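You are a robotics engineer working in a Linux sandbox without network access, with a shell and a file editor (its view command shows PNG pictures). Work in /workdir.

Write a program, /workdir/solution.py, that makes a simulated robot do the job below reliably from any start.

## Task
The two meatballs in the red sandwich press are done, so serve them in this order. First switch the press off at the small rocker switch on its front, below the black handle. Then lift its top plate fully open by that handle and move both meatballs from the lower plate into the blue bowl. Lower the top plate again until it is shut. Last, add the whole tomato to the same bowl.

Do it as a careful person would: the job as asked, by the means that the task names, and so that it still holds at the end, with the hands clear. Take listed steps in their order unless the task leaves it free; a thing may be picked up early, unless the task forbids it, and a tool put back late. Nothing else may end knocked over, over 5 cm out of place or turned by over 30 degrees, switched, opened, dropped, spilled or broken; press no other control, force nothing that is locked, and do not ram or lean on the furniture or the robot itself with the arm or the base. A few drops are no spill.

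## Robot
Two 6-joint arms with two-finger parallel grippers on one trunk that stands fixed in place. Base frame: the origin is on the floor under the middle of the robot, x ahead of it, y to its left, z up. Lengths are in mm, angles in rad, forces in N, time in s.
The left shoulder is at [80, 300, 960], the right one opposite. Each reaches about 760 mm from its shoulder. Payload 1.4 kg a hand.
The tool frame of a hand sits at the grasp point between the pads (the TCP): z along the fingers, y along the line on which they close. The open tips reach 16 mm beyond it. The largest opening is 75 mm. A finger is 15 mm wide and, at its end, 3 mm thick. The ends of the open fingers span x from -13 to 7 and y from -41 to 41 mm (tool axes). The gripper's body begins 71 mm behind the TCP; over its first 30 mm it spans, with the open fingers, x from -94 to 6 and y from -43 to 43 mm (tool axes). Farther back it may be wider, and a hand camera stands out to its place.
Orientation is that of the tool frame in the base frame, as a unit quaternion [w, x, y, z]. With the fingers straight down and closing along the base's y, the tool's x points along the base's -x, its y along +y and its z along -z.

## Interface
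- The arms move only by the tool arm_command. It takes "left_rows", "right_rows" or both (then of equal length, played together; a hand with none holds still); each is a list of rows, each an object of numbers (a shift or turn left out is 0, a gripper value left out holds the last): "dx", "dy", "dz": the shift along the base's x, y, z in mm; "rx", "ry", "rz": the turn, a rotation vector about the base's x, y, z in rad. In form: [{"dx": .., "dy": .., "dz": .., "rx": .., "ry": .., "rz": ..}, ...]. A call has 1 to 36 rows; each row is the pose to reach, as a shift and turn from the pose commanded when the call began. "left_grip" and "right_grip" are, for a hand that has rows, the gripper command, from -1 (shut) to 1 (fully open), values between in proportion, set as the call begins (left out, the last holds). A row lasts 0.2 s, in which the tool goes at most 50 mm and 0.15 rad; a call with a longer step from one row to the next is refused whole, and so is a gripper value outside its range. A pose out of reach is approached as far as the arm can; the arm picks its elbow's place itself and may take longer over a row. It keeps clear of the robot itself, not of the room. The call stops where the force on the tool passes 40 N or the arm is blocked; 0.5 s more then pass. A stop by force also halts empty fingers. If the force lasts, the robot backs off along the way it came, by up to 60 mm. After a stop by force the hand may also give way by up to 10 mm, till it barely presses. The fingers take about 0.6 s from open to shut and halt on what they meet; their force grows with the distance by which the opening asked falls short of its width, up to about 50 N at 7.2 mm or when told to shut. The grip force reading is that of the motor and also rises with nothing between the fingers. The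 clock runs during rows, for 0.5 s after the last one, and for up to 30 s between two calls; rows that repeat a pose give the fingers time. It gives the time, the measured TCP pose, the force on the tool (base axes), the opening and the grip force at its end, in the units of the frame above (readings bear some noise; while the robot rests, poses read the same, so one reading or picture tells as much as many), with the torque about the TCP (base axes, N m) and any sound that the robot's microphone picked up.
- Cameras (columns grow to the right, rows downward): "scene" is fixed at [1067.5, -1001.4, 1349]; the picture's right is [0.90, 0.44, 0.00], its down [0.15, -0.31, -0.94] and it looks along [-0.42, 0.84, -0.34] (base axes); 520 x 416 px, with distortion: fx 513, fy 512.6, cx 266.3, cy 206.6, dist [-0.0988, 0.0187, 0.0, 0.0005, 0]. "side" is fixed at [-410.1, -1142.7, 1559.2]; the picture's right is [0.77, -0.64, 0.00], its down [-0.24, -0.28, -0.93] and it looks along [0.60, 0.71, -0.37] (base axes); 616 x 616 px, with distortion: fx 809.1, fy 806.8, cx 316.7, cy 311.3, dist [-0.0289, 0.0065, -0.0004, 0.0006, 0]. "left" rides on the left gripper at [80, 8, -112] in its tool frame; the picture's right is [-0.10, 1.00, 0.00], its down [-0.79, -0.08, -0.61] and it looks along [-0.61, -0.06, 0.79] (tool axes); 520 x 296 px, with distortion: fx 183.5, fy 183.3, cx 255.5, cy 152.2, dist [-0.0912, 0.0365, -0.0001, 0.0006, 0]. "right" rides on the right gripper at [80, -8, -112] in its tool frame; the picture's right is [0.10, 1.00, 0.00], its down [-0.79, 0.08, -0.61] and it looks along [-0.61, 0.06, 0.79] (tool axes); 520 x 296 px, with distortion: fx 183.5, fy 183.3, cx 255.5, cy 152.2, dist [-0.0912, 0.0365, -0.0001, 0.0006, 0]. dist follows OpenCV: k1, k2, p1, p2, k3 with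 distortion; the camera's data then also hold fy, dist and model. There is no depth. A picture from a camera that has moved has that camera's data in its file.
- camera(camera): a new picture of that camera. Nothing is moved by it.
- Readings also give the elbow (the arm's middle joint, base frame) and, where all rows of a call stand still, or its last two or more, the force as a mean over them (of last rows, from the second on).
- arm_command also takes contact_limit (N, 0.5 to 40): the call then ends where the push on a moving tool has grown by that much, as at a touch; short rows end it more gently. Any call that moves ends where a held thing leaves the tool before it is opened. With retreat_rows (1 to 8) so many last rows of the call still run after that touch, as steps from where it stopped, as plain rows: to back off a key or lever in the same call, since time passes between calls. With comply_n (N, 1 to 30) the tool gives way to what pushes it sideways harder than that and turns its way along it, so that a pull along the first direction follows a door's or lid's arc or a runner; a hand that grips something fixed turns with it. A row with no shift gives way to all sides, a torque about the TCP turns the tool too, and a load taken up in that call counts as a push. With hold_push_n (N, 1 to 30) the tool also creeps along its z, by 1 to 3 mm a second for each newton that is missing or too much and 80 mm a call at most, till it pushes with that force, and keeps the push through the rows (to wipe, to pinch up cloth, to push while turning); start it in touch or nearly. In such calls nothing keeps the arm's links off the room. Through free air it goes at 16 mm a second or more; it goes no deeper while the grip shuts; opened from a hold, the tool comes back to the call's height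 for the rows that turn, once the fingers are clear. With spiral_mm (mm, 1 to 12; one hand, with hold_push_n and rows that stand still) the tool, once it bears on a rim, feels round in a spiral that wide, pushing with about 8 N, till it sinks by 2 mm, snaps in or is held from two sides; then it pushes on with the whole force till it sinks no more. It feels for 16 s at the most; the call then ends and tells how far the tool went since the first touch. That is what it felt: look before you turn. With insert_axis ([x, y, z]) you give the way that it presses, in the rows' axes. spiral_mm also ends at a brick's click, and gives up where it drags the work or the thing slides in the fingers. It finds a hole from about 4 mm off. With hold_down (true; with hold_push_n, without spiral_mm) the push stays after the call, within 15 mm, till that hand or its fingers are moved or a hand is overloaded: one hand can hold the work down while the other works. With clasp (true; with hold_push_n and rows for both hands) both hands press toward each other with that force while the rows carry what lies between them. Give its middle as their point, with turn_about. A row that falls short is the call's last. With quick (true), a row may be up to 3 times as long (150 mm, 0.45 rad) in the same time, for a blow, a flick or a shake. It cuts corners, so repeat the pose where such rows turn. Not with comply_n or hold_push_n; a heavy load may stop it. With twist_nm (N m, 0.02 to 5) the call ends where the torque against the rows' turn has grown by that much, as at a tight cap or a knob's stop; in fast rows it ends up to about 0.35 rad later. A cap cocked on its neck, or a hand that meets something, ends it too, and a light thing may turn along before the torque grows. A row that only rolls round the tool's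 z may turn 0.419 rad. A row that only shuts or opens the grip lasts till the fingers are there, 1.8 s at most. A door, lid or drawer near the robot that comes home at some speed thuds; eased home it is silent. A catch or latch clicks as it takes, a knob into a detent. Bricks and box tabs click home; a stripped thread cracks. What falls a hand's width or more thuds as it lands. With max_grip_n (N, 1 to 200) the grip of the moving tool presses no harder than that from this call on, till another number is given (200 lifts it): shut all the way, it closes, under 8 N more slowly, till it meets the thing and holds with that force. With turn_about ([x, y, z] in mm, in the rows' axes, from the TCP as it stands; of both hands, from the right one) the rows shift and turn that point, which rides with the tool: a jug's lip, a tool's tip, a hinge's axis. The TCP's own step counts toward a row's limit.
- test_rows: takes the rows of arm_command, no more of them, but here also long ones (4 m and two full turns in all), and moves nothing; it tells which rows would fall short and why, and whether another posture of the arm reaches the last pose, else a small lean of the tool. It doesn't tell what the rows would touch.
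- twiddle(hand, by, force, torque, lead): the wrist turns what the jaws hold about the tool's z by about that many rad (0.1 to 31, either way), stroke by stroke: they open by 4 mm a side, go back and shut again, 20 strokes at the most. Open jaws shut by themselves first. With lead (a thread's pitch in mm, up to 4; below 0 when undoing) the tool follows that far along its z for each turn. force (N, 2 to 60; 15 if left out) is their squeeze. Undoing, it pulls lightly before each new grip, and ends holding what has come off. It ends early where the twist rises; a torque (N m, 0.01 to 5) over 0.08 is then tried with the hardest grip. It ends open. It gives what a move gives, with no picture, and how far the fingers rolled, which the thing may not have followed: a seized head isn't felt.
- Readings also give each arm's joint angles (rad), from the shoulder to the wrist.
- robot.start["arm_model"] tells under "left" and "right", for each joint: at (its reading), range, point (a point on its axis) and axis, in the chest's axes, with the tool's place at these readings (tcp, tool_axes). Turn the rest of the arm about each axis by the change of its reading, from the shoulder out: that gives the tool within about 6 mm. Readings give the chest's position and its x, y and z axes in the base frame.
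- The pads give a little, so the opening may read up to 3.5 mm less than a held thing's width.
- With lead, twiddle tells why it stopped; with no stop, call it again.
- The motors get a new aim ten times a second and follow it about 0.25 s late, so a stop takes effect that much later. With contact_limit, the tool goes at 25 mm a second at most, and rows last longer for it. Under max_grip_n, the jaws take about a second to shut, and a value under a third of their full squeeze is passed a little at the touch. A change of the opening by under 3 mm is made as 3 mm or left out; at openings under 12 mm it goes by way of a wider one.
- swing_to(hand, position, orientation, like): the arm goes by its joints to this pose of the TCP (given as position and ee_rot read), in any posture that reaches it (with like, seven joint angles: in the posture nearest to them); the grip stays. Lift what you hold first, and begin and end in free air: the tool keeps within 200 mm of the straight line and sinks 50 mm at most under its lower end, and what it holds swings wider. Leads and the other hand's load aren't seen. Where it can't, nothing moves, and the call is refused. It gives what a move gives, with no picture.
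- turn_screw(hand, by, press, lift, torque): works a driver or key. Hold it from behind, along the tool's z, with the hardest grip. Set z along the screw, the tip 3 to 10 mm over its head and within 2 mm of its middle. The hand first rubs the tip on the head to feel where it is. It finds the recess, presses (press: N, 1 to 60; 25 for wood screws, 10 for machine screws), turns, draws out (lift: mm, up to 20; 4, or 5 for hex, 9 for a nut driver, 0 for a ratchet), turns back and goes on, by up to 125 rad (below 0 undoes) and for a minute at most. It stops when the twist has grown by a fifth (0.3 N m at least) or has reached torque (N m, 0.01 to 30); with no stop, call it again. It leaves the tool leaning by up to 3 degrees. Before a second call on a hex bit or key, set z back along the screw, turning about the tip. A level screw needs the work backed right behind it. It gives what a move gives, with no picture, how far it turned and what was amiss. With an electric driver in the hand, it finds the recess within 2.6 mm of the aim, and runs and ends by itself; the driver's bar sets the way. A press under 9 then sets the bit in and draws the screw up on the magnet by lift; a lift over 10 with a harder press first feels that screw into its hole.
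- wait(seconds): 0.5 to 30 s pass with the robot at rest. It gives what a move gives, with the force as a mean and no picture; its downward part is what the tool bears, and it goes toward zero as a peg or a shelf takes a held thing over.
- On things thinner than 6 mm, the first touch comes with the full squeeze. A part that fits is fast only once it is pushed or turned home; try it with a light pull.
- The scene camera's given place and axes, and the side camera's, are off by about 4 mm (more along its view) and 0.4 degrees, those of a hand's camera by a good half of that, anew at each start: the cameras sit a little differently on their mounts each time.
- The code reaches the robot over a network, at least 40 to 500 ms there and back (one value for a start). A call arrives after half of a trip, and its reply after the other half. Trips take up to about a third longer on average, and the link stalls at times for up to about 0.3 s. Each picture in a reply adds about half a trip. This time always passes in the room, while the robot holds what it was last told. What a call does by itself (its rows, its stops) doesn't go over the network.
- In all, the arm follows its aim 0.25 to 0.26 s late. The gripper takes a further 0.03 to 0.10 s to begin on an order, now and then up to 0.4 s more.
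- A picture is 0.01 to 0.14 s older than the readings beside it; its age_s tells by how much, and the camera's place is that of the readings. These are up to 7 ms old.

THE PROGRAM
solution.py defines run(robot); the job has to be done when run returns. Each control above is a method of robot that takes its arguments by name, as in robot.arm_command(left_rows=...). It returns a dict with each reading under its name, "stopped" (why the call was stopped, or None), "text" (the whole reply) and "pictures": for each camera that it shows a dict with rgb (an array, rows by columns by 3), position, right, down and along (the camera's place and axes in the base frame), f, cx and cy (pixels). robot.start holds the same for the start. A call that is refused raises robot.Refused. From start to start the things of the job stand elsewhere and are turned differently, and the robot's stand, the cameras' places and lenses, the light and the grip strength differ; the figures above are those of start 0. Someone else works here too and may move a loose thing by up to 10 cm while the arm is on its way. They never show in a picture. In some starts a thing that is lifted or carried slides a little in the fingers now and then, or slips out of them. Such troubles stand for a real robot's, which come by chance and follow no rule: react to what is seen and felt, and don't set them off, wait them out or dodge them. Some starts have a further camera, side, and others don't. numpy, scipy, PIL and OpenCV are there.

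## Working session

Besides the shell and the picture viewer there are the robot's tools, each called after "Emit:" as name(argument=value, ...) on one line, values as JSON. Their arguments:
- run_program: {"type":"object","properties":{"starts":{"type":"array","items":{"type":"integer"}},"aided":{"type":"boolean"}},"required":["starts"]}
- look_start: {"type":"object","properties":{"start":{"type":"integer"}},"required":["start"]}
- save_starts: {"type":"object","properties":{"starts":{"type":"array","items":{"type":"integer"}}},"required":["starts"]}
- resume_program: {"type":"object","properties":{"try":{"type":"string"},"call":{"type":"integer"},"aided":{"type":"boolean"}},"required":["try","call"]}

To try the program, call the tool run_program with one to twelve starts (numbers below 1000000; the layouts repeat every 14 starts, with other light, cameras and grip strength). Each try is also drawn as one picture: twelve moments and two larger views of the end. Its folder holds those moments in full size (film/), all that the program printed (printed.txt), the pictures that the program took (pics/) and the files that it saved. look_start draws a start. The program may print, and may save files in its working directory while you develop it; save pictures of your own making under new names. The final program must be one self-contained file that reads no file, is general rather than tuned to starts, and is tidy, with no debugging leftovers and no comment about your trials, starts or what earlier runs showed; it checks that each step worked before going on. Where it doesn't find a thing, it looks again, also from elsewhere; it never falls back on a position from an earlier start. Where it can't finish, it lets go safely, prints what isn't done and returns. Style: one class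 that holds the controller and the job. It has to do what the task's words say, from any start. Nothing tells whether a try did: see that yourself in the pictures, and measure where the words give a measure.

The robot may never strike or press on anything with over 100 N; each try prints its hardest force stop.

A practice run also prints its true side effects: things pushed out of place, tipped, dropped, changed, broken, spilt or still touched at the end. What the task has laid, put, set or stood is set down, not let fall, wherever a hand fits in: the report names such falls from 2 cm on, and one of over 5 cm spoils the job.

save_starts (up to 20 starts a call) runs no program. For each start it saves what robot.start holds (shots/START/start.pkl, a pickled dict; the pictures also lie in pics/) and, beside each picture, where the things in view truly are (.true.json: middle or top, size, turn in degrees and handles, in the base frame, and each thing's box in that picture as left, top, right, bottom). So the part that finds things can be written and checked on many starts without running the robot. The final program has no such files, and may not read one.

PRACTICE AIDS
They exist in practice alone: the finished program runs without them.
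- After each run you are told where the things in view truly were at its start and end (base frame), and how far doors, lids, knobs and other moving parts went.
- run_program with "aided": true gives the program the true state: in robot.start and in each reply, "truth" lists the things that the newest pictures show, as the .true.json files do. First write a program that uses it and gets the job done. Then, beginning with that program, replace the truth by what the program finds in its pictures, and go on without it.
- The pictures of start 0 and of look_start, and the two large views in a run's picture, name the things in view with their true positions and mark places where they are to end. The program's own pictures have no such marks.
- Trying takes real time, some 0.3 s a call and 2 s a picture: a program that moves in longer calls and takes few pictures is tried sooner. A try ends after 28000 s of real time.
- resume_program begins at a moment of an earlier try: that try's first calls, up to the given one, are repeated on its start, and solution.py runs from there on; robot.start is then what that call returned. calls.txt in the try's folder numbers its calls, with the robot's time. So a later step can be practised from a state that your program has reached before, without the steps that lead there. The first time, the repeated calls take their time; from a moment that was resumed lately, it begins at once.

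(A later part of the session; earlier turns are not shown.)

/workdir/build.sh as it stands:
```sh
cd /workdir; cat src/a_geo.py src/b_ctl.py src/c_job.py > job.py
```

```bash
cd /workdir; sed -n 291,546p src/b_ctl.py
```

```text
    def notice_moves(self, view):
        """Finds those things again that are gone from their places. Returns whether there were any."""
        return any([self.gone(view, name) and self.spot_near(view, name)
                    for name in sorted(set(self.things) - {self.held, *self.served()})])

    # ---- Planning ----

    def solve(self, hand, tools, margin=0.0):
        """The joint angles for tool pose(s), and whether the arm can take them with this margin."""
        arm = self.arms[hand]
        joints, spare = inverse(arm, tools)
        read = joints - self.state[ERROR[hand]]
        inside = ((read > arm["range"][:, 0] + margin) & (read < arm["range"][:, 1] - margin)).all(-1)
        return joints, inside & (spare > 0.3) & ((read[..., 2] - arm["zero"][2]) * arm["sign"][2] > 0.24 + margin)

    def room(self, hand, joints, width, ignore=(), lid_angle=None):
        """The least distance of the arm, the hand and what it holds from everything else."""
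        spheres = hand_spheres(width)
        if self.held and hand == self.hand and "held" not in ignore:
            spheres = np.vstack([spheres, (*self.hold, size_of(self.held)[0])])
        centres, radii = arm_spheres(self.arms[hand], joints, spheres)
        gap, on_press = centres[..., 2] - self.state[2], within(self.press(), centres)
        if self.press_found:
            near = box_gap(box((-150, -195, 0), (150, 240, 385), 0), on_press) < radii + 50
            parts = press_parts(self.state[LID_ANGLE] if lid_angle is None else lid_angle)
            gap[near] = np.min([gap[near]] + [box_gap(parts[name], on_press[near]) for name in parts
                                              if name not in ignore], 0)
        for name in set(self.things) - {self.held, *ignore}:
            away = norm(centres - self.things[name]) - size_of(name)[0]
            if name == "bowl":
                near = away < radii + 50
                away[near] = bowl_gap(centres[near] - self.things[name])
            gap = np.minimum(gap, away)
        other = HANDS[hand == "left"]
        others, sizes = arm_spheres(self.arms[other], self.joints(other), hand_spheres(WIDEST)[::4])
        apart = (cdist(centres.reshape(-1, 3), others) - sizes).min(1).reshape(gap.shape) - ARMS_APART
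        return (np.minimum(gap, apart) - radii).min(-1)

    def route(self, hand, goal, width):
        """The shortest of some paths to these joint angles that keeps its distance from everything."""
        arm, start, vias = self.arms[hand], self.joints(hand), []
        for tool in tool_pose(arm, np.array([start, goal])):
            inward = unit((arm["point"][0] - tool[:3, 3]) * (1, 1, 0))
            shifts = grid((0, 30, 70, 120, 190), (0, 50, 110), (0, 50))[1:] @ [UP, inward, -tool[:3, 2]]
            joints, possible = self.solve(hand, frame(at=shifts) @ tool, 0.02)
            vias.append([[]] + [[via] for via in joints[possible]])
        routes = [np.array([start, *a, *b, goal]) for a, b in itertools.product(*vias)]
        lever = np.array([500, 500, 400, 250, 200, 90])
        routes.sort(key=lambda route: norm(np.diff(route, axis=0) * lever).sum())
        ends, best = self.room(hand, np.array([start, goal]), width), (-np.inf, None)
        for route in routes[:12] + routes[12::max(len(routes) // 150, 1)]:
            along = np.r_[0, np.cumsum(norm(np.diff(route, axis=0) * lever) + 1e-6)]
            steps = np.union1d(np.arange(0, along[-1], 15), along)
            path = np.column_stack([np.interp(steps, along, column) for column in route.T])
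            wanted = np.minimum(np.minimum(ends[0] - 2 + 0.1 * steps, ends[1] - 2 + 0.1 * (along[-1] - steps)), 22)
            slack = (self.room(hand, path, width) - wanted).min()
            if slack > best[0]:
                best = slack, path
            if slack >= 0:
                break
        if best[0] < -8:
            raise RuntimeError(f"no free way for the {hand} hand")
        return best[1]

    def search(self, low, high, merit):
        """The parameters within bounds that have the most merit, and that merit, by differential evolution."""
        options = self.random.uniform(low, high, (1500, len(low)))
        merits = merit(options)
        best = np.argsort(-merits)[:80]
        options, merits = options[best], merits[best]
        for _ in range(40):
            leader = options[np.argsort(-merits)[self.random.integers(16, size=80)]]
            a, b = self.random.permutation(options), self.random.permutation(options)
            trials = np.clip(options + self.random.uniform(0.3, 0.9, (80, 1)) * (leader - options + a - b), low, high)
            tried = merit(trials)
            options, merits = np.where((tried > merits)[:, None], trials, options), np.maximum(tried, merits)
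        return options[merits.argmax()], merits.max()

    def room_at(self, hand, tools, width, ignore):
        """The room that an arm has at these tool poses; far below nothing where it can't take them."""
        joints, possible = self.solve(hand, tools, 0.07)
        room = np.full(len(tools), -1000.0)
        room[possible] = self.room(hand, joints[possible], width, ignore)
        return room

    def heading_to(self, hand, point):
        return np.arctan2(*(point - self.arms[hand]["point"][0])[1::-1])

    # ---- Moving ----

    def extra_lag(self, hand):
        """How much farther the joints are behind their aims than friction explains."""
        lag = self.aims[hand] - self.angles[hand]
        return lag - np.clip(lag, -FRICTION, FRICTION)

    def follow(self, hand, path, pace, **options):
        """Moves the arm along true joint angles, by at most `pace` mm a row. Returns why it stopped, if it did."""
        arm = self.arms[hand]
        tools = tool_pose(arm, path)
        along = np.r_[0, np.cumsum(np.maximum(norm(np.diff(tools[:, :3, 3], axis=0)) / pace, 1e-6 + norm(
            turn_between(tools[:-1], tools[1:])) / min(0.005 * pace, 0.11)))]
        steps = np.r_[0, np.cumsum(np.convolve(np.ones(int(along[-1]) + 1), np.ones(2 + (along[-1] > 4))))]
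        rows = np.column_stack([np.interp(steps / steps[-1] * along[-1], along, column) for column in path.T])
        heading = rows[1:] - rows[np.maximum(np.arange(1, len(rows)) - 4, 0)]
        aims = rows[1:] - self.state[ERROR[hand]] + FRICTION * np.tanh(heading / 0.002)
        if not self.on_handle(hand):
            aims += np.clip(self.extra_lag(hand), -SAG, SAG)
        for part in np.array_split(aims, -(-len(aims) // 36)):
            if self.command(hand, part, **options):
                return self.reading["stopped"]
        return None

    def command(self, hand, aims, **options):
        """One call that aims the joints at each of these readings in turn. Returns why it stopped, if it did."""
        arm = self.arms[hand]
        start, tools = tool_pose(arm, self.aims[hand]), tool_pose(arm, aims)
        rows = np.column_stack([tools[:, :3, 3] - start[:3, 3], turn_between(start, tools)])
        rows = [dict(zip(("dx", "dy", "dz", "rx", "ry", "rz"), row)) for row in rows.tolist()]
        self.take_in(hand, self.robot.arm_command(**{f"{hand}_rows": rows}, **options))
        self.aims[hand] = self.angles[hand] if self.reading["stopped"] else aims[-1]
        return self.reading["stopped"]

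    def take_in(self, hand, reading):
        """Notes a reading. The more the arm has moved, the less is known of its errors."""
        angles = np.array(reading[f"{hand}_joint angles"])[JOINTS]
        self.doubt(ERROR[hand], 0.001 + 0.007 * np.sqrt(np.abs(angles - self.angles[hand]).max()))
        self.reading, self.angles[hand] = reading, angles

    def grip(self, hand, width, force=200, rows=3):
        """Sets the fingers' opening, with the arm at rest."""
        self.command(hand, np.tile(self.aims[hand], (rows, 1)), max_grip_n=force,
                     **{f"{hand}_grip": float(np.clip(2 * width / WIDEST - 1, -1, 1))})

    def release(self, hand, width):
        """Lets go of what a hand holds. The robot then aims the arm where it stands."""
        self.grip(hand, width)
        self.aims[hand] = self.angles[hand]
        if self.on_handle(hand):
            self.lid_aim = None
        else:
            self.held = None

    def nudge(self, hand, shift):
        """Shifts the hand's aim a little, whatever it is touching."""
        arm = self.arms[hand]
        self.command(hand, inverse(arm, frame(at=[shift]) @ tool_pose(arm, self.aims[hand]))[0])

    def line_to(self, hand, tool, pace=12):
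        """Moves the hand straight to a pose. Returns whether it could."""
        start, shares = self.tool(hand), np.linspace(0, 1, 12)[:, None]
        path, possible = self.solve(hand, frame(turn(shares * turn_between(start, tool)) @ start[:3, :3],
                                                start[:3, 3] + shares * (tool - start)[:3, 3]))
        return possible[-1] and not self.follow(hand, path, pace)

    def travel(self, hand, tool, pace=36):
        """Moves the hand to a pose, around whatever is in the way. Returns whether it could."""
        goal, possible = self.solve(hand, tool)
        self.aims[hand] = self.aims[hand] - self.extra_lag(hand)  # in free air it is an offset of the aims
        return possible and not self.follow(hand, self.route(hand, goal, self.width(hand)), pace)

    def park(self, hand):
        """Takes the hand out of the way, high and near its shoulder."""
        shoulder = self.arms[hand]["point"][1]
        yaw = 0.4 * np.sign(shoulder[1])
        self.travel(hand, frame(aim(yaw, 1.2, 0), shoulder + spin(UP, yaw) @ (290, 0, 30)))

    def work_with(self, hand):
        if self.on_handle(hand):
            self.leave_handle()
        if hand != self.hand and not self.on_handle(self.hand):
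            self.park(self.hand)
        self.hand = hand

    def look_at(self, hand, target, extent=60.0, steep=0.0):
        """Takes a picture of a place from a new, free viewpoint that has the press in sight too."""
        heading, count = self.heading_to(hand, target), 8000
        axes = aim(*self.random.uniform((heading - 0.6, 0.5, -1.8), (heading + 0.6, 1.7, 1.8), (count, 3)).T)
        offsets = self.random.uniform((-160, -170, 30 + extent), (70, 170, 110 + 2 * extent), (count, 3))
        tools = holding(axes, target, offsets)
        joints, possible = self.solve(hand, tools, 0.1)
        possible &= tools[:, 2, 3] > self.state[2] + (110 if self.press_found else 230)
        tools, joints = tools[possible][:1000], joints[possible][:1000]
        picture, cameras = self.robot.start["pictures"][hand], tools @ self.mounts[hand]
        covered = self.gripper_mask(picture, hand, self.width(hand))
        score = steep * unit(cameras[:, :3, 3] - target)[:, 2] - 0.2 * np.abs(joints - self.joints(hand)).max(1)
        for weight, points in ((4, target + grid(*[(-extent, 0, extent)] * 2, [0])),
                               (self.press_found, apply(self.press(), grid((-150, 0, 150), (-150, 0, 100), (10, 110))))):
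            pixels = project(picture, apply(np.linalg.inv(cameras), points))
            score += weight * (~pick_pixels(covered, pixels, True)).mean(1)
        best = np.argsort(-score)[:150]
        for tool in tools[best][self.room(hand, joints[best], WIDEST) > 45][:1]:
            self.travel(hand, tool)
        return self.look(hand)

    # ---- Finding things ----

    def find_press(self):
        """Finds the press, moving the arms out of the cameras' way and looking round if need be."""
        self.press_found = False
        for attempt in range(6):
            if any(self.search_press(self.look(camera)) for camera in self.fixed_cameras):
                return
            for hand in HANDS:
                if attempt == 0:
                    self.line_to(hand, frame(at=100 * UP) @ self.tool(hand), 30)
                    continue
                target = (self.random.uniform(450, 650), self.arms[hand]["point"][0, 1] / 5, USUAL_TABLE)
                if self.search_press(self.look_at(hand, np.array(target), 130)):
                    return
                self.park(hand)
        raise RuntimeError("the sandwich press was not found")

    def check_press(self):
        """Measures the lid's angle afresh, and looks for the press again if it is not where it was."""
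        for camera in self.fixed_cameras:
            view, cov = self.look(camera), self.cov.copy()
            cov[LID_ANGLE], cov[:, LID_ANGLE] = 0, 0
            cov[LID_ANGLE, LID_ANGLE] = 0.1 ** 2
            fits = [self.fit_press(view, np.where(np.arange(STATES) == LID_ANGLE, angle, self.state), cov)
                    for angle in np.linspace(SHUT, OPEN, 9)]
            state, cov, matches, share = max(fits, key=lambda fit: fit[2] * fit[3])
            if matches >= 60 and share >= 0.6:
                self.state, self.cov = state, cov
                self.notice_moves(view)
                return
        self.find_press()

    def find(self, name):
        """Finds a thing and makes sure of it from near by, with the hand at work. Returns that picture."""
        located, self.mistakes = name in self.things, []
        for attempt in range(12):
            located = located or any(self.spot_anywhere(self.look(camera), name) for camera in self.fixed_cameras)
            if not located or attempt % 4 == 3:
                target = np.array([*self.random.uniform((400, -300), (750, 300)), self.state[2]])
                located = self.spot_anywhere(self.look_at(self.hand, target, 130, steep=1), name) or located
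            if not located and attempt % 2 == 0 or name not in self.things:
                continue
            target = self.things[name]
            view = self.look_at(self.hand, target, 60 + 5 * attempt, steep=1 + 2 * self.in_bowl(target))
            located = self.confirm(view, name) or self.spot_near(view, name)
            if not located:
                self.mistakes.append(target)
            elif norm(self.things[name] - target) < 25:
                self.mistakes = []
                return view
        raise RuntimeError(f"the {kind_of(name)} was not found")

    def survey(self):
        self.find_press()
        views = [self.look(camera) for camera in self.fixed_cameras]
        for name in ("bowl", "tomato"):
            any(self.spot_anywhere(view, name) for view in views)
        self.look_at("right", apply(self.press(), (80, -100, 40)), 110)
        for name in ("bowl", "tomato"):
            self.find(name)
```

```bash
cd /workdir; cat src/c_job.py
```

```text
    # ---- The switch ----

    def leading_tip(self, axes):
        """The point of the shut fingertips that is nearest the press's front, in the tool frame."""
        corners = grid((-8, 7), (-3, 3), [0])
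        weights = np.exp(self.press()[:3, 1] @ axes @ corners.T)
        return weights @ corners / weights.sum(-1, keepdims=True) + (0, 0, 16)

    def switch_pose(self, axes, gap):
        """The pose(s) with the fingertips this far before the rocker: level with it when near, above it when far."""
        level = min(gap, 14)
        point = apply(self.press(), ROCKER + (0, -level, 3)) - (gap - level) * axes[..., 2]
        return holding(axes, point, self.leading_tip(axes))

    def plan_switch(self):
        """The tool axes that meet the rocker as squarely as the things around it allow."""
        square = (self.state[3] + np.pi / 2, 0, 0)

        def merit(options):
            poses = [self.switch_pose(aim(*(options + square).T), gap) for gap in (0, 14, 40, 70)]
            room = np.min([self.room_at("right", pose, 0, ("base", "rocker")) for pose in poses], 0)
            return 0.5 * np.minimum(room, 14) - 4 * options[:, 0] ** 2 - 6 * options[:, 1] ** 2

        option, best = self.search((-0.8, 0.25, -2), (0.8, 1.05, 2), merit)
        if best < -5:
            raise RuntimeError("there is no way to the switch")
        return aim(*(option + square))

    def lamp_lit(self):
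        """Whether the pilot lamp beside the switch shines, from a picture that has it in plain sight."""
        for attempt in range(6):
            view = self.look_at("right", apply(self.press(), LAMP), 30) if attempt else self.look("right")
            camera = np.linalg.inv(self.press()) @ self.camera_pose(view, self.state)
            patch = LAMP + grid(np.arange(-4, 4.1, 0.5), [0], np.arange(-4, 4.1, 0.5))
            eye, pixels = camera[:3, 3], project(view, within(camera, patch))
            hidden = pick_pixels(view["robot"] | self.things_mask(view, self.things), pixels, True).any()
            handle = [part for name, part in press_parts(self.state[LID_ANGLE]).items() if "handle" in name]
            hidden |= any(ray_gap(part, eye, unit(patch - eye), 0, norm(patch - eye)).min() < 0 for part in handle)
            if view["aligned"] and not hidden and unit(LAMP - eye)[1] > 0.4:
                return pick_pixels(view["rgb"].min(2), pixels, 0).max() > 150
        raise RuntimeError("the lamp of the press can't be seen")

    def press_rocker(self, axes, height):
        """Brings the fingertips onto the rocker, this much above the usual place, and presses till it clicks."""
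        for gap in (30, 14, 6):
            view = self.look("right")
            if gap > 14 and (self.notice_moves(view) or not view["aligned"]):
                return
            self.line_to("right", frame(at=height * UP) @ self.switch_pose(axes, gap))
        tip, resting, pressed = self.leading_tip(axes), self.aims["right"], 0
        while pressed < 21 and "click" not in self.reading.get("heard", ""):
            miss = ROCKER + (0, 0, 3 + height) - within(self.press(), apply(self.tool("right"), tip))
            if miss[1] < -7:
                break  # past the rocker
            inward = 2.5 if norm(miss[::2]) < 3 else 1  # tips that slide off their mark are led back first
            self.nudge("right", self.press()[:3, :3] @ np.clip((miss[0], inward, miss[2]), -4, 4))
            pressed += inward
        self.command("right", np.linspace(self.aims["right"], resting, 4)[1:])
        self.line_to("right", self.switch_pose(axes, 14))

    def switch_off(self):
        for height in (0, 1.5, -1.5, 0, 3, -3):
            axes = self.plan_switch()
            self.grip("right", 0, 20)
            if self.travel("right", self.switch_pose(axes, 70)):
                self.press_rocker(axes, height)
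            self.line_to("right", self.switch_pose(axes, 70))
            self.check_press()
            if not self.lamp_lit():
                return
        raise RuntimeError("the lamp of the press is still lit")

    # ---- The lid ----

    def handle_pose(self, plan, angle, depth):
        """The pose(s) of the left hand at a lid angle, with the bar this deep between the fingers."""
        along, yaw, roll, pitch_shut, pitch_open = np.asarray(plan).T
        pitch = pitch_shut + (pitch_open - pitch_shut) * angle / OPEN
        axes = self.press()[:3, :3] @ spin((-1, 0, 0), pitch) @ aim(np.pi / 2 + yaw, 0, roll)
        bar = apply(self.press() @ lid_pose(angle), BAR) + np.multiply.outer(along, self.press()[:3, 0])
        return holding(axes, bar, (-8, 0, -depth))

    def plan_lid(self):
        """Where and how to hold the bar so that it turns in the fingers as little as the reach allows."""
        plans = grid((-60, -30, 0, 30), *(np.radians(degrees) for degrees in (
            (-24, -16, -8, 0, 8, 16, 24), (-90, 90), np.arange(0, 51, 5), np.arange(-10, 61, 5))))
        poses = [(angle, 12) for angle in np.linspace(SHUT - 0.04, OPEN + 0.04, 7)] + [(SHUT, -45), (OPEN, -45)]
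        for angle, depth in poses:
            plans = plans[self.solve("left", self.handle_pose(plans, angle, depth), 0.1)[1]]
        plans = plans[np.argsort(plans[:, 3] - plans[:, 4] + 2 * plans[:, 1] ** 2)]
        for batch in np.array_split(plans, len(plans) // 60 + 1):
            for angle, depth in poses:
                joints = self.solve("left", self.handle_pose(batch, angle, depth))[0]
                batch = batch[self.room("left", joints, 50, lid_angle=angle) > 7]
            if len(batch):
                return batch[0]
        raise RuntimeError("the handle is out of reach")

    def take_handle(self, plan, depth):
        """Grips the bar with the left hand. Returns whether it has it."""
        self.grip("left", WIDEST)
        if not self.travel("left", self.handle_pose(plan, self.state[LID_ANGLE], -45)):
            return False
        for step in (-18, depth):
            if not (self.look("left")["aligned"]
                    and self.line_to("left", self.handle_pose(plan, self.state[LID_ANGLE], step))):
                return False
        self.grip("left", 30)
        self.grip("left", 0, 15, 4)
        self.lid_aim = self.state[LID_ANGLE]
        return self.has_handle()

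    def has_handle(self):
        return abs(self.width("left") - 2 * BAR_RADIUS) < 7

    def swing_lid(self, plan, depth, goal, pace):
        """Takes the bar along its arc to a lid angle, and sees where the lid is. Returns whether it is still held."""
        tools = [self.handle_pose(plan, angle, depth) for angle in np.linspace(self.lid_aim, goal, 10)]
        stopped = self.follow("left", self.solve("left", np.array(tools))[0], pace)
        bars = np.array([within(self.press(), apply(self.tool("left"), (-8, 0, -depth - 4))), BAR]) - HINGE
        now, shut = np.arctan2(bars[:, 2], -bars[:, 1])
        self.lid_aim, self.state[LID_ANGLE] = goal, np.clip(now - shut, SHUT, OPEN)
        self.doubt(LID_ANGLE, 0.05)
        self.look(self.fixed_cameras[0])
        return not stopped and self.has_handle()

    def leave_handle(self):
        """Opens the left hand and draws it straight back from the bar."""
        self.release("left", 55)
        self.line_to("left", self.tool("left") @ frame(at=(0, 0, -65)))
        self.grip("left", WIDEST)

    def see_lid(self):
        """Lets go of the handle and measures the lid's angle, from afar and from near by."""
        self.leave_handle()
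        self.check_press()
        self.look_at("left", apply(self.press() @ lid_pose(self.state[LID_ANGLE]), (0, -100, 90)), 130)
        return self.state[LID_ANGLE]

    def lead_lid(self, depth, stages):
        """Takes the handle and leads the lid through stages (degrees, pace). Returns the plan if it still has it."""
        plan, way = self.plan_lid(), np.sign(stages[-1][0] - stages[0][0])
        self.look_at("left", apply(self.press() @ lid_pose(self.state[LID_ANGLE]), BAR), 100)
        if not self.take_handle(plan, depth):
            return None
        for degrees, pace in stages:
            angle = np.radians(degrees)
            if way * (angle - self.lid_aim) > 0 and not self.swing_lid(plan, depth, angle, pace):
                return None
        return plan

    def open_lid(self):
        """Eases the lid onto its stop and keeps hold of it, since letting go jolts the press and its load."""
        self.work_with("left")
        for _ in range(4):
            plan = self.lead_lid(10, ((25, 14), (55, 14), (86, 14), (94, 6), (98, 2.5)))
            for _ in range(0 if plan is None else 9):
                short = OPEN - self.state[LID_ANGLE]
                if short < np.radians(0.4):
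                    return
                if not self.swing_lid(plan, 10, self.lid_aim + np.clip(0.8 * short, 0.008, 0.025), 1.5):
                    break
            if self.see_lid() > OPEN - np.radians(1.5):
                return
        raise RuntimeError("the top plate did not open fully")

    def shut_lid(self):
        self.work_with("left")
        for _ in range(4):
            self.lead_lid(4, ((75, 14), (45, 14), (14, 14), (6, 6), (-2, 2.5)))
            if self.see_lid() < SHUT + np.radians(1.2):
                return
        raise RuntimeError("the top plate did not shut")

    # ---- The food ----

    @staticmethod
    def backed(tools, distance):
        """Tool pose(s) drawn back along the fingers and upward."""
        return frame(at=distance * unit(UP - tools[..., :3, 2])) @ tools

    def within_reach(self, tool, give):
        """The pose, drawn back by up to this much if the arm can't take it."""
        tools = self.backed(tool, np.linspace(0, give, 7)[:, None])
        return tools[self.solve(self.hand, tools)[1].argmax()]

    def step_to(self, tool):
        """Moves the hand at work a short way. Returns whether it got there, at least after coming to rest."""
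        if not self.line_to(self.hand, tool):
            return False
        if norm((self.tool(self.hand) - tool)[:3, 3]) > 15:
            self.take_in(self.hand, self.robot.wait(seconds=3))
        return norm((self.tool(self.hand) - tool)[:3, 3]) < 20

    def approach(self, goal, name, backs, give):
        """Comes up to a pose step by step, looking before each. The pose goes with the named thing, if any.
        Returns False if the way is barred, if that thing is not seen, or if something has moved or slipped."""
        planned, shift = self.things.get(name), np.zeros(3)
        if not self.travel(self.hand, self.backed(goal, backs[0])):
            return False
        for back in (*backs[1:], 0, 0, 0):
            if self.held and not self.has_held():
                return False
            view = self.look(self.hand)
            if name:
                seen = self.confirm(view, name)
                shift = self.things[name] - planned
                if norm(shift) > 15 or not seen and (back == backs[1] or self.gone(view, name)):
                    return False
            if back and self.notice_moves(view):
                return False
            end = self.within_reach(frame(at=shift) @ goal, give)
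            if (np.abs(within(self.tool(self.hand), end[:3, 3])) < (4.5, 4, 4.5)).all():
                break
            if not self.step_to(self.backed(end, back)):
                return False
        return True

    def has_held(self):
        return abs(self.width(self.hand) - 2 * size_of(self.held)[0]) < 10

    def rise(self):
        """Draws the hand back and up from where it has been working."""
        tool = self.tool(self.hand)
        for distance in (70, 40, 20):
            if self.solve(self.hand, self.backed(tool, distance))[1]:
                self.line_to(self.hand, self.backed(tool, distance))
                return

    def plan_pick(self, hand, name):
        """The pose that takes a thing from as steeply above as there is room for, or None."""
        opening, _, offset = GRASPS[kind_of(name)]
        ahead = (self.heading_to(hand, self.things[name]), 0, 0)

        def tools_of(options):
            return holding(aim(*(options + ahead).T), self.things[name], offset)

        def merit(options):
            tools = tools_of(options)
            room = np.min([self.room_at(hand, self.backed(tools, back), opening, [name]) - 0.05 * back
                           for back in (0, 30, 75)], 0)
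            return (np.minimum(room, 4) + 0.1 * np.minimum(room, 12) - 12 * np.abs(tools[:, 2, 1])
                    - 2 * (options[:, 1] - 1.15) ** 2 - 0.5 * options[:, 0] ** 2 - 0.3 * options[:, 2] ** 2)

        option, best = self.search((-1.2, 0.3, -1.8), (1.2, np.pi / 2, 1.8), merit)
        return tools_of(option) if best > (-3 if hand == "right" and name in MEATBALLS else -8) else None

    def pick(self, name):
        """Takes a thing in the right hand, or in the left if only that reaches it. Returns whether it is held."""
        opening, force, _ = GRASPS[kind_of(name)]
        for hand in ("right", "left"):
            goal = self.plan_pick(hand, name)
            if goal is not None:
                break
        else:
            raise RuntimeError(f"the {kind_of(name)} is out of reach")
        self.work_with(hand)
        self.grip(hand, opening)
        if self.approach(goal, name, (75, 40, 16), 4):
            self.held, self.taken_from = name, self.things[name]
            self.hold = within(self.tool(hand), self.things[name]) * (1, 0, 1)
            self.grip(hand, 0, force, 8)
            if not self.has_held():
                self.release(hand, opening)
        self.rise()
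        return self.held is not None

    def plan_place(self, middle, reach):
        """The pose that sets the held thing down near a point, as low as the hand gets there, or None."""
        ahead, width = (self.heading_to(self.hand, middle), 0, 0), self.width(self.hand) + 8
        lowest = self.resting_height(self.held, middle[None])[0]

        def tools_of(options):
            places = middle + options[:, 3:] * (1, 1, 0) / np.maximum(norm(options[:, 3:5]) / reach, 1)[:, None]
            places[:, 2] = self.resting_height(self.held, places, self.served()) + options[:, 5]
            return holding(aim(*(options[:, :3] + ahead).T), places, self.hold), places[:, 2] - lowest

        def merit(options):
            tools, drop = tools_of(options)
            room = np.min([self.room_at(self.hand, self.backed(tools, back), width, ["held"] * (back < 12) + self.served())
                           for back in (0, 12, 30, 60)], 0)
            return (20 * np.minimum(room - 4, 0) + 0.3 * np.minimum(room, 10) - 0.7 * drop - 0.6 * options[:, 5]
                    - 15 * np.abs(tools[:, 2, 1]) - 2 * (options[:, 1] - 1.1) ** 2 - options[:, 0] ** 2 - options[:, 2] ** 2)

        option, best = self.search((-1, 0.2, -1.6, -reach, -reach, 1), (1, np.pi / 2, 1.6, reach, reach, 45), merit)
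        return tools_of(option[None])[0][0] if best > (-75 if self.hand == "right" else -25) else None

    def put(self, goal, name=None):
        """Takes the held thing to a pose and lets go. Returns whether the hand is empty, also if by a slip."""
        held = self.held
        arrived = self.approach(goal, name, (60, 25, 10), 12)
        self.things[held] = apply(self.tool(self.hand), self.hold)
        if not arrived:
            self.grip(self.hand, 0, GRASPS[kind_of(held)][1], 6)
        if arrived or not self.has_held():
            self.release(self.hand, min(self.width(self.hand) + 10, WIDEST) if arrived else WIDEST)
        self.rise()
        return self.held is None

    def handover_place(self):
        """A free place on the lower plate, as near as may be to the right arm."""
        places = apply(self.press(), grid(np.arange(-100, 101, 10), (-85, -65), [PLATE_TOP + BALL]))
        for other in set(self.things) - {self.held}:
            places = places[norm(places - self.things[other]) > 65]
        return places[norm(places - self.arms["right"]["point"][0]).argmin()]

    def deliver(self):
        """Sets the held thing down in the bowl. A left hand that can't get there leaves it for the right one."""
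        for _ in range(5):
            goal, name = self.plan_place(self.things["bowl"], 47 - size_of(self.held)[0]), "bowl"
            if goal is None and self.hand == "left" and self.held in MEATBALLS:
                goal, name = self.plan_place(self.handover_place(), 1), None
            if goal is None:
                raise RuntimeError("the bowl is out of reach")
            if self.put(goal, name):
                return
            self.find("bowl")
        raise RuntimeError("the hand did not get to the bowl")

    def find_meatballs(self):
        """Finds both meatballs afresh: in the bowl, on the plate, or wherever else they have got to."""
        last = [self.things.pop(name) for name in MEATBALLS if name in self.things]
        plate = apply(self.press(), (0, -30, PLATE_TOP))
        for site in ["bowl"] * any(map(self.in_bowl, last)) + ["plate", "bowl", "plate"]:
            view = self.find("bowl") if site == "bowl" else self.look_at("right", plate, 110, steep=1)
            around, reach = (self.things["bowl"], 42) if site == "bowl" else (plate, 170)
            if all(name in self.things or self.spot(view, name, self.resting_places(name, around, reach))
                   for name in MEATBALLS):
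                return
        for name in MEATBALLS:
            if name not in self.things:
                self.find(name)

    def serve_meatballs(self):
        for _ in range(10):
            self.work_with("right")
            self.grip("right", WIDEST)
            self.find_meatballs()
            waiting = [name for name in MEATBALLS if name not in self.served()]
            if not waiting:
                return
            if self.pick(min(waiting, key=lambda name: norm(self.things[name] - self.things["bowl"]))):
                if len(waiting) == 1:
                    self.give_up_handle()
                self.deliver()
        raise RuntimeError("the meatballs could not be moved")

    def serve_tomato(self):
        for _ in range(7):
            self.work_with("right")
            self.find("bowl")
            self.find("tomato")
            if "tomato" in self.served():
                return
            if self.pick("tomato"):
                self.deliver()
        raise RuntimeError("the tomato could not be moved")

    # ---- The job ----

    def let_go(self):
        """Ends safely: what the hands hold is lowered and let go of, and they are taken out of the way."""
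        for step in (self.set_down, self.give_up_handle, lambda: self.park(self.hand)):
            try:
                step()
            except (RuntimeError, self.robot.Refused) as trouble:
                print(f"While letting go: {trouble}.")

    def set_down(self):
        """Puts a held thing back where it was taken from, or else lowers it where the hand is."""
        goal = self.held and self.plan_place(self.taken_from, 1)
        if self.held and (goal is None or not self.put(goal)):
            centre = apply(self.tool(self.hand), self.hold)
            drop = centre[2] - self.resting_height(self.held, centre[None], self.served())[0]
            self.line_to(self.hand, frame(at=-drop * UP) @ self.tool(self.hand), 6)
            self.release(self.hand, WIDEST)
            self.rise()

    def give_up_handle(self):
        if self.on_handle("left"):
            self.leave_handle()
            self.park("left")

    def serve(self):
        steps = [("find the press, the bowl and the tomato", self.survey),
                 ("switch the press off", self.switch_off),
                 ("open the top plate", self.open_lid),
                 ("move the meatballs into the bowl", self.serve_meatballs),
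                 ("shut the top plate", self.shut_lid),
                 ("add the tomato to the bowl", self.serve_tomato),
                 ("take the hand clear", lambda: self.park(self.hand))]
        for number, (_, step) in enumerate(steps):
            try:
                step()
            except (RuntimeError, self.robot.Refused) as trouble:
                self.let_go()
                print(f"Stopped: {trouble}. Not done: {'; '.join(words for words, _ in steps[number:])}.")
                return
        print("The meatballs and the tomato are in the bowl; the press is off and shut.")


def run(robot):
    Server(robot).serve()
```

```bash
cd /workdir; cat dev/wrap.py; cat dev/dbg.sh; cat dev/summ.py
```

```text
import sys,pickle,time,traceback,re
sys.path.insert(0,'/workdir')
import numpy as np, cv2, job
from job import *
np.set_printoptions(precision=1,suppress=True,linewidth=200)
LOG=[];VIEWS=[]
class Spy:
    def __init__(s,r): s.r=r; s.start=r.start; s.Refused=r.Refused; LOG.append(('start',{},r.start)); s.truth={}; s.note(r.start); s.npic=0
    def note(s,o):
        s.now=o.get('truth',[])
        for t in s.now: s.truth[t['name']]=t
    def __getattr__(s,name):
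        def f(**k):
            o=getattr(s.r,name)(**k); LOG.append((name,k,o)); s.note(o)
            if name!='camera':
                h='left' if 'left_rows' in k else 'right'
                extra=[l for l in o['text'].split('\n') if not re.match(r'(clock|left|right|chest|stops so)',l)]
                print(f"[{len(LOG)-1}] t={o['clock']} {h} n={len(k.get(h+'_rows',[]))} p={np.array(o[h+'_position'])} F={np.array(o[h+'_contact_force'])} w={o[h+'_grip_width']} f={o[h+'_finger_force']}",*extra, o['stopped'] or '')
            return o
        return f
def true_press(truth):
    t=truth.get('sandwich press')
    return None if t is None else frame(spin(UP,np.radians(t['yaw'])),[*t['centre'][:2],t['foot_top_z'][0]])
class Dbg(Server):
    def fit_press(s,*a,**k):
        r=super().fit_press(*a,**k); s.fits=getattr(s,'fits',[])+[(int(r[2]),round(float(r[3]),2))]; return r
    def look(s,cam):
        s.fits=[]; before=s.state.copy(); cov=s.cov.copy(); t=time.process_time()
        T0=np.linalg.inv(s.press())@s.tool(cam) if cam in HANDS else None
        v=super().look(cam); v['n']=len(LOG)-1
        VIEWS.append(dict(n=v['n'],name=cam,before=before,cov=cov,state=s.state.copy(),things=dict(s.things),held=s.held,hold=s.hold,hand=s.hand,spreads=dict(s.spreads),angles=dict(s.angles),reading={k:x for k,x in s.reading.items() if k!='pictures'},aligned=v['aligned']))
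        msg=f"[{v['n']}] look {cam} {s.fits} lid={np.degrees(s.state[4]):.1f}"
        tr=s.robot.truth
        if 'sandwich press plate' in tr: msg+=f" (true {tr['sandwich press plate']['now']}, sw {tr.get('sandwich press switch',{}).get('now')})"
        if cam in HANDS:
            T=np.linalg.inv(s.press())@s.tool(cam)
            msg+=f" tool@press {T[:3,3]} jump {T[:3,3]-T0[:3,3]} {np.degrees(turn_between(T0,T))} mount {s.state[MOUNT[cam]]}"
        print(msg,f'cpu {time.process_time()-t:.1f}')
        return v
    def spot(s,view,name,places):
        s.dbg=None; s.how='spot'; ok=super().spot(view,name,places); s.how=''
        if s.dbg is None: print('    spot',name,view['name'],len(places),'nothing')
        return ok
    def gone(s,view,name):
        r=super().gone(view,name)
        if r: print('    GONE',name)
        return r
    def measure(s,view,name,place,spread):
        ok=super().measure(view,name,place,spread); P=true_press(s.robot.truth); msg=''
        if ok:
            c=s.things[name]; msg=f'@press {within(s.press(),c)}'
            cand=[t for t in s.robot.now if name.split()[0] in t['name']]
            if cand and P is not None:
                e=[within(s.press(),c)-within(P,np.array(t['centre'])) for t in cand]; msg+=f' err {min(e,key=norm)}'
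        print('   ',getattr(s,'how','') or 'confirm',name,view['name'],msg or 'FAILED',f'r{s.dbg[0]:+.1f} {s.dbg[1]} {s.dbg[2]:.2f}'); return ok
    def plan_pick(s,hand,name):
        a=super().plan_pick(hand,name); print('PLAN pick',hand,name,None if a is None else f'z {a[:3,2]*100} y {a[:3,1]*100}'); return a
    def plan_place(s,m,r):
        p=super().plan_place(m,r); print('PLAN place',None if p is None else f'z {p[:3,2]*100} y {p[:3,1]*100} at {apply(p,s.hold)-m} hold {s.hold}'); return p
    def plan_switch(s):
        a=super().plan_switch(); b=s.press()[:3,:3].T@a; print('PLAN switch z',b[:,2]*100,'y',b[:,1]*100); return a
    def search(s,*a):
        t=time.process_time(); r=super().search(*a); print('   search merit',round(r[1],1),f'cpu {time.process_time()-t:.1f}'); return r
    def command(s,hand,aims,**k):
        r=super().command(hand,aims,**k)
        if hand=='right' and s.press_found and s.width('right')<3:
            T=s.tool('right'); d=within(s.press(),apply(T,s.leading_tip(T[:3,:3])))-ROCKER
            if norm(d)<40: print('      lead-rocker',d,'sw',s.robot.truth.get('sandwich press switch',{}).get('now'))
        return r
    def lamp_lit(s):
        r=super().lamp_lit(); print('LAMP',r,'sw',s.robot.truth.get('sandwich press switch',{}).get('now')); return r
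    def let_go(s):
        traceback.print_exc(file=sys.stdout); super().let_go()
def main(robot,fn=None):
    import builtins,io,contextlib
    buf=open('debug.txt','w',buffering=1)
    with contextlib.redirect_stdout(buf):
        try:
            j=Dbg(Spy(robot)); (fn or Dbg.serve)(j)
        except Exception: traceback.print_exc(file=sys.stdout)
        finally: finish()
    buf.close()
    lines=open('debug.txt').read().split('\n')
    print('\n'.join(l[:200] for l in lines[-4:]), 'calls',len(LOG))
def finish():
    pickle.dump(LOG,open('log.pkl','wb')); pickle.dump(VIEWS,open('views.pkl','wb'))
# dbg.sh run from to
awk -v a=$2 -v b=$3 '/^\[[0-9]+\]/{n=substr($1,2)+0} n>=a&&n<=b' /workdir/runs/$1/debug.txt | sed 's/ mount.*//; s/(true/(/; s/ lid=[^)]*)//' | cut -c1-170
from ov import *
import glob
# summ.py run... : events of a run from the truth
def short(n): return n.split()[-1]
for pat in sys.argv[1:]:
  for d in sorted(glob.glob('/workdir/runs/'+pat+'*'),key=lambda x:(x.split('_start')[0],int(x.split('_start')[1].split('_')[0]))):
    L,V=load(d); dbg=open(d+'/debug.txt').read().split('\n')
    print('==',os.path.basename(d),'calls',len(L),'side' if 'side' in L[0][2]['pictures'] else '', dbg[-2][:110])
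    last={}; w={h:75 for h in HANDS}; prevballs=[]; rel=None
    for i,(n,k,o) in enumerate(L):
        tr=o.get('truth',[])
        balls=[np.array(t['centre']) for t in tr if t['name']=='meatball']
        for t in tr:
            nm=short(t['name']); c=np.array(t['centre'])
            if nm in('bowl','press','tomato'):
                held=i in V and V[i]['held']=='tomato' or w['right']>55 and w['right']<69
                if nm in last and norm(c-last[nm])>2.5 and not(nm=='tomato' and held): print(f'   [{i}] {nm} moved {c-last[nm]} tilt {t["tilt"]}')
                if nm not in last or norm(c-last[nm])>2.5: last[nm]=c
        if n=='arm_command':
            h='left' if 'left_rows' in k else 'right'
            if o.get('stopped'): print(f'   [{i}] STOP',o['stopped'])
            if o.get('heard'): print(f'   [{i}] heard',o['heard']) if o['heard'].strip()!='click' else None
            g=k.get(h+'_grip')
            pv=max([x for x in V if x<i],default=0); held=V[pv]['held'] if pv else None
            if g is not None and g>-1 and held and o[h+'_grip_width']>w[h]+3 and i-pv<=2:
                tp=np.array(o[h+'_position']); c=[np.array(t['centre']) for t in L[pv][2].get('truth',[]) if short(t['name'])==kind_of(held)]
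                if c:
                    c=min(c,key=lambda x:norm(x-tp)); j,_=restore(L,V[pv])
                    from wrap import true_press
                    P=[true_press({t['name']:t for t in L[q][2]['truth']}) for q in range(pv,-1,-1) if any(t['name']=='sandwich press' for t in L[q][2].get('truth',[]))][0]
                    th=within(j.tool(h),apply(j.press(),within(P,c)))
                    print(f'   [{i}] release {held} rel bowl {(c-last["bowl"])[:2]} h {c[2]-740:.0f} pitch {np.degrees(np.arcsin(-j.tool(h)[2,2])):.0f} hold {j.hold.round()} true {th.round()}')
            w[h]=o[h+'_grip_width']
    print('   plans',sum('PLAN pick' in l for l in dbg),sum('PLAN place' in l for l in dbg),'switch',sum('PLAN switch' in l for l in dbg),'unaligned',sum(not v['aligned'] for v in V.values())-1,'bowl',last.get('bowl'))
```

```bash
cd /workdir; sh dev/dbg.sh 015_start11 8 62
```

```text
[8] t=10.8 right n=5 p=[ 464.2 -218.1  979.2] F=[10.   2.4  3.1] w=74.9 f=0.1 
[9] look right [(175, 0.95)] tool@press [ 185.9 -326.   236.4] jump [-2.7  0.2  0.9] [0.  0.5 0.1]
    confirm tomato right @press [ 128.6 -264.1   24.9] err [ 1.8 -0.7 -1.1] r-0.1 48 1.00
   search merit 4.4 cpu 3.0
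PLAN switch z [ 44.5  82.4 -35.2] y [ -3.5 -37.6 -92.6]
[10] t=18.9 right n=3 p=[ 462.8 -220.   979. ] F=[4.3 1.2 1.8] w=0.0 f=10.1 
[11] t=23.9 right n=21 p=[503.4 -74.2 799. ] F=[-2.7 -2.3  4.3] w=0.0 f=9.4 
[12] look right [(62, 0.71)] tool@press [  82.8 -215.2   57.7] jump [-3.1  4.1 -2.5] [-0.5 -0.4  0.3]
[13] t=26.1 right n=5 p=[538.8 -75.8 789.3] F=[-2.2 -1.4  3. ] w=0.0 f=10.0 
      lead-rocker [ -5.2 -28.3   9. ] sw 7.0
[14] look right [(70, 0.68)] tool@press [ 104.4 -186.8   48.1] jump [-0.6 -0.5 -0.4] [-0.1 -0.  -0.1]
[15] t=27.8 right n=3 p=[555.9 -72.8 785.7] F=[-2.5 -1.9  2.4] w=0.0 f=9.8 
      lead-rocker [  1.5 -12.4   5.6] sw 7.0
[16] look right [(78, 0.67)] tool@press [ 111.4 -171.1   44.5] jump [-0.4 -0.8 -0.6] [-0.3 -0.1 -0.1]
[17] t=29.3 right n=2 p=[560.6 -68.9 783.1] F=[-3.8 -2.   2.6] w=0.0 f=9.6 
      lead-rocker [ 0.9 -7.   2.4] sw 7.0
[18] t=30.2 right n=1 p=[562.3 -66.8 783.1] F=[-2.5 -1.3  2.8] w=0.0 f=9.9 
      lead-rocker [ 0.8 -4.1  3.1] sw 7.0
[19] t=31.1 right n=1 p=[563.9 -64.9 783.6] F=[-3.1 -2.   3.1] w=0.0 f=9.5 
      lead-rocker [-0.5 -2.2  2.3] sw 7.0
[20] t=32.0 right n=1 p=[566.3 -64.2 784.3] F=[-2.7 -1.7  2.3] w=0.0 f=9.6 
      lead-rocker [0.5 0.4 4.4] sw 7.0
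[21] t=32.9 right n=1 p=[567.7 -62.9 782.6] F=[-3.2 -1.1  2.8] w=0.0 f=10.0 
      lead-rocker [0.4 2.2 1.6] sw 7.0
[22] t=33.8 right n=1 p=[568.1 -61.7 779.1] F=[-5.1 -3.9  4.9] w=0.0 f=9.7 
      lead-rocker [ 0.1  2.8 -2.3] sw 6.7
[23] t=34.7 right n=1 p=[568.8 -62.5 779.1] F=[-2.4 -1.5  0.3] w=0.0 f=10.0 
      lead-rocker [ 0.1  3.5 -1.7] sw 6.9
[24] t=35.6 right n=1 p=[569.  -62.8 778.5] F=[ 1.3  0.4 -4. ] w=0.0 f=9.6 
      lead-rocker [ 1.2  3.2 -2.3] sw 7.0
[25] t=36.5 right n=1 p=[568.7 -61.4 778.7] F=[-1.8 -3.1 -2. ] w=0.0 f=9.6 
      lead-rocker [ 0.1  3.6 -2.1] sw 6.9
[26] t=37.4 right n=1 p=[568.7 -61.6 780.9] F=[ 1.8  1.3 -5.2] w=0.0 f=9.4 
      lead-rocker [ 0.   3.9 -0. ] sw 6.5
[27] t=38.2 right n=1 p=[568.7 -61.6 782.6] F=[ 0.8  0.2 -3.8] w=0.0 f=9.5 
      lead-rocker [-0.4  3.6  1.2] sw 6.4
[28] t=39.1 right n=1 p=[568.9 -61.7 782.7] F=[-1.2 -2.  -3.3] w=0.0 f=9.7 
      lead-rocker [-0.4  3.7  1.4] sw 6.5
[29] t=40.0 right n=1 p=[569.2 -61.8 782.3] F=[-1.6 -1.8 -3.2] w=0.0 f=9.4 
      lead-rocker [-0.1  3.7  0.6] sw 6.4
[30] t=41.3 right n=3 p=[561.9 -67.5 783.9] F=[1.4 1.9 1.4] w=0.0 f=9.6 
      lead-rocker [ 1.  -4.9  3.6] sw 7.0
[31] t=42.4 right n=2 p=[551.1 -76.  776.3] F=[ 2.2  1.  -2.2] w=0.0 f=9.7 
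      lead-rocker [  1.9 -18.6  -4. ] sw 7.0
[32] t=44.5 right n=7 p=[498.4 -77.9 800.5] F=[ 3.6  0.9 -4.9] w=0.0 f=9.3 
[33] look scene [(178, 0.91)] cpu 0.1
[34] look right [(70, 0.8)] tool@press [  85.  -222.5   58.9] jump [ 0.8 -1.2 -1. ] [-0.5 -0.1 -0.1]
[35] t=50.2 right n=15 p=[ 601.3 -166.8  921.3] F=[-7.5 -2.7 -0.3] w=0.0 f=9.3 
[36] look right [(169, 0.89)] tool@press [ 219.1 -182.9  180.8] jump [-0.2 -0.2  3.2] [-0.   0.5 -0.5]
LAMP True sw 7.0
   search merit 4.0 cpu 3.1
PLAN switch z [-32.6  74.4 -58.3] y [-67.   25.4  69.8]
[37] t=55.0 right n=3 p=[ 601.6 -166.1  921.8] F=[-4.6 -1.3 -0.3] w=0.0 f=9.6 
[38] t=59.0 right n=16 p=[ 526.  -109.3  822.3] F=[0.  0.9 1.5] w=0.0 f=9.6 
[39] look right [(144, 0.87)] tool@press [ 130.4 -210.8   78.2] jump [ 0.5 -0.5  1.1] [-0.4 -0.3 -0.3]
[40] t=61.1 right n=5 p=[539.9 -83.7 799.1] F=[-3.5 -0.9  2. ] w=0.0 f=9.9 
      lead-rocker [  5.8 -26.5  14.1] sw 7.0
[41] look right [(120, 0.86)] tool@press [ 117.1 -186.    54.4] jump [-0.1 -1.7  0.7] [-0.5  0.2 -0.3]
[42] t=62.8 right n=3 p=[549.7 -68.  788.8] F=[-5.4 -0.9  2.3] w=0.0 f=9.0 
      lead-rocker [ -2.1 -11.6   3.8] sw 7.0
[43] look right [(106, 0.85)] tool@press [ 110.7 -170.1   43.8] jump [ 1.4 -0.6  0.3] [-0.2  0.2 -0.1]
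[44] t=64.3 right n=2 p=[557.6 -63.5 790.2] F=[-9.1 -1.5  3.4] w=0.0 f=9.9 
      lead-rocker [-0.4 -3.1  5.2] sw 7.0
[45] t=65.2 right n=1 p=[560.3 -62.1 789.3] F=[-4.  -1.5  1.6] w=0.0 f=9.6 
      lead-rocker [-0.2 -0.3  3.6] sw 7.0
[46] t=66.1 right n=1 p=[563.3 -60.9 790.6] F=[-4.9 -1.6  2.2] w=0.0 f=9.5 
      lead-rocker [0.9 2.7 4.5] sw 7.0
[47] t=67.0 right n=1 p=[564.  -60.  790.7] F=[-5.7 -1.3  2.1] w=0.0 f=9.1 
      lead-rocker [-0.   4.2  5.9] sw 6.8
[48] t=67.8 right n=1 p=[564.2 -59.6 790.8] F=[-6.6 -3.   3.2] w=0.0 f=9.4 
      lead-rocker [0.1 4.  5. ] sw 6.0
[49] t=68.7 right n=1 p=[566.  -58.4 791.5] F=[-8.1 -3.3  4.1] w=0.0 f=9.0 heard: click 
      lead-rocker [0.4 6.8 6.3] sw -7.0
[50] t=70.0 right n=3 p=[555.2 -61.7 782.3] F=[ 6.3  1.1 -3.5] w=0.0 f=9.5 
      lead-rocker [-3.4 -4.2 -3.2] sw -7.0
[51] t=71.1 right n=2 p=[547.1 -68.  787. ] F=[ 8.5  2.  -4.8] w=0.0 f=9.9 
      lead-rocker [ -2.2 -14.6   1. ] sw -7.0
[52] t=73.2 right n=7 p=[ 524.8 -108.1  819.6] F=[ 4.7  1.5 -2.5] w=0.0 f=9.1 
[53] look scene [(86, 1.0)] cpu 0.1
[54] look right [(156, 0.92)] tool@press [ 128.5 -213.5   76.3] jump [-1.2 -0.3  2.1] [ 0.1 -0.1  0.3]
LAMP False sw -7.0
[55] t=78.5 right n=14 p=[ 355.7 -411.1  992.3] F=[-0.8 -0.3 -1.3] w=0.0 f=9.5 
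[56] t=80.8 left n=7 p=[423.4 156.6 971.2] F=[-0.2  0.4 -0.9] w=74.9 f=0.2 
[57] look left [(172, 0.86)] tool@press [-152.2 -146.5  230.9] jump [-6.2  2.  -4. ] [-0.2  1.3  2. ]
[58] t=82.5 left n=3 p=[423.3 156.3 971.3] F=[ 3.3 -0.1 -0.9] w=74.9 f=0.1 
[59] t=88.2 left n=24 p=[405.2  52.6 876.1] F=[-3.   2.9  2.8] w=74.9 f=0.1 
[60] look left [(83, 0.56)] tool@press [ -78.9 -225.9  137.4] jump [-0.1 -6.3 -1. ] [-0.2 -1.4 -0.5]
[61] t=90.2 left n=4 p=[437.3  66.9 870.3] F=[-2.1  1.1  0.6] w=74.9 f=0.1 
[62] look left [(74, 0.51)] tool@press [ -72.5 -191.   131. ] jump [-0.1  0.4 -0.2] [-0. -0.  0.]
```

```bash
cd /workdir; sed -i 's/while pressed < 21 and/while pressed < 26 and/' src/c_job.py; sh build.sh; cat solution.py
```

```text
import sys; sys.path.insert(0,'/workdir/dev')
from wrap import *
def run(robot):
    main(robot)
```

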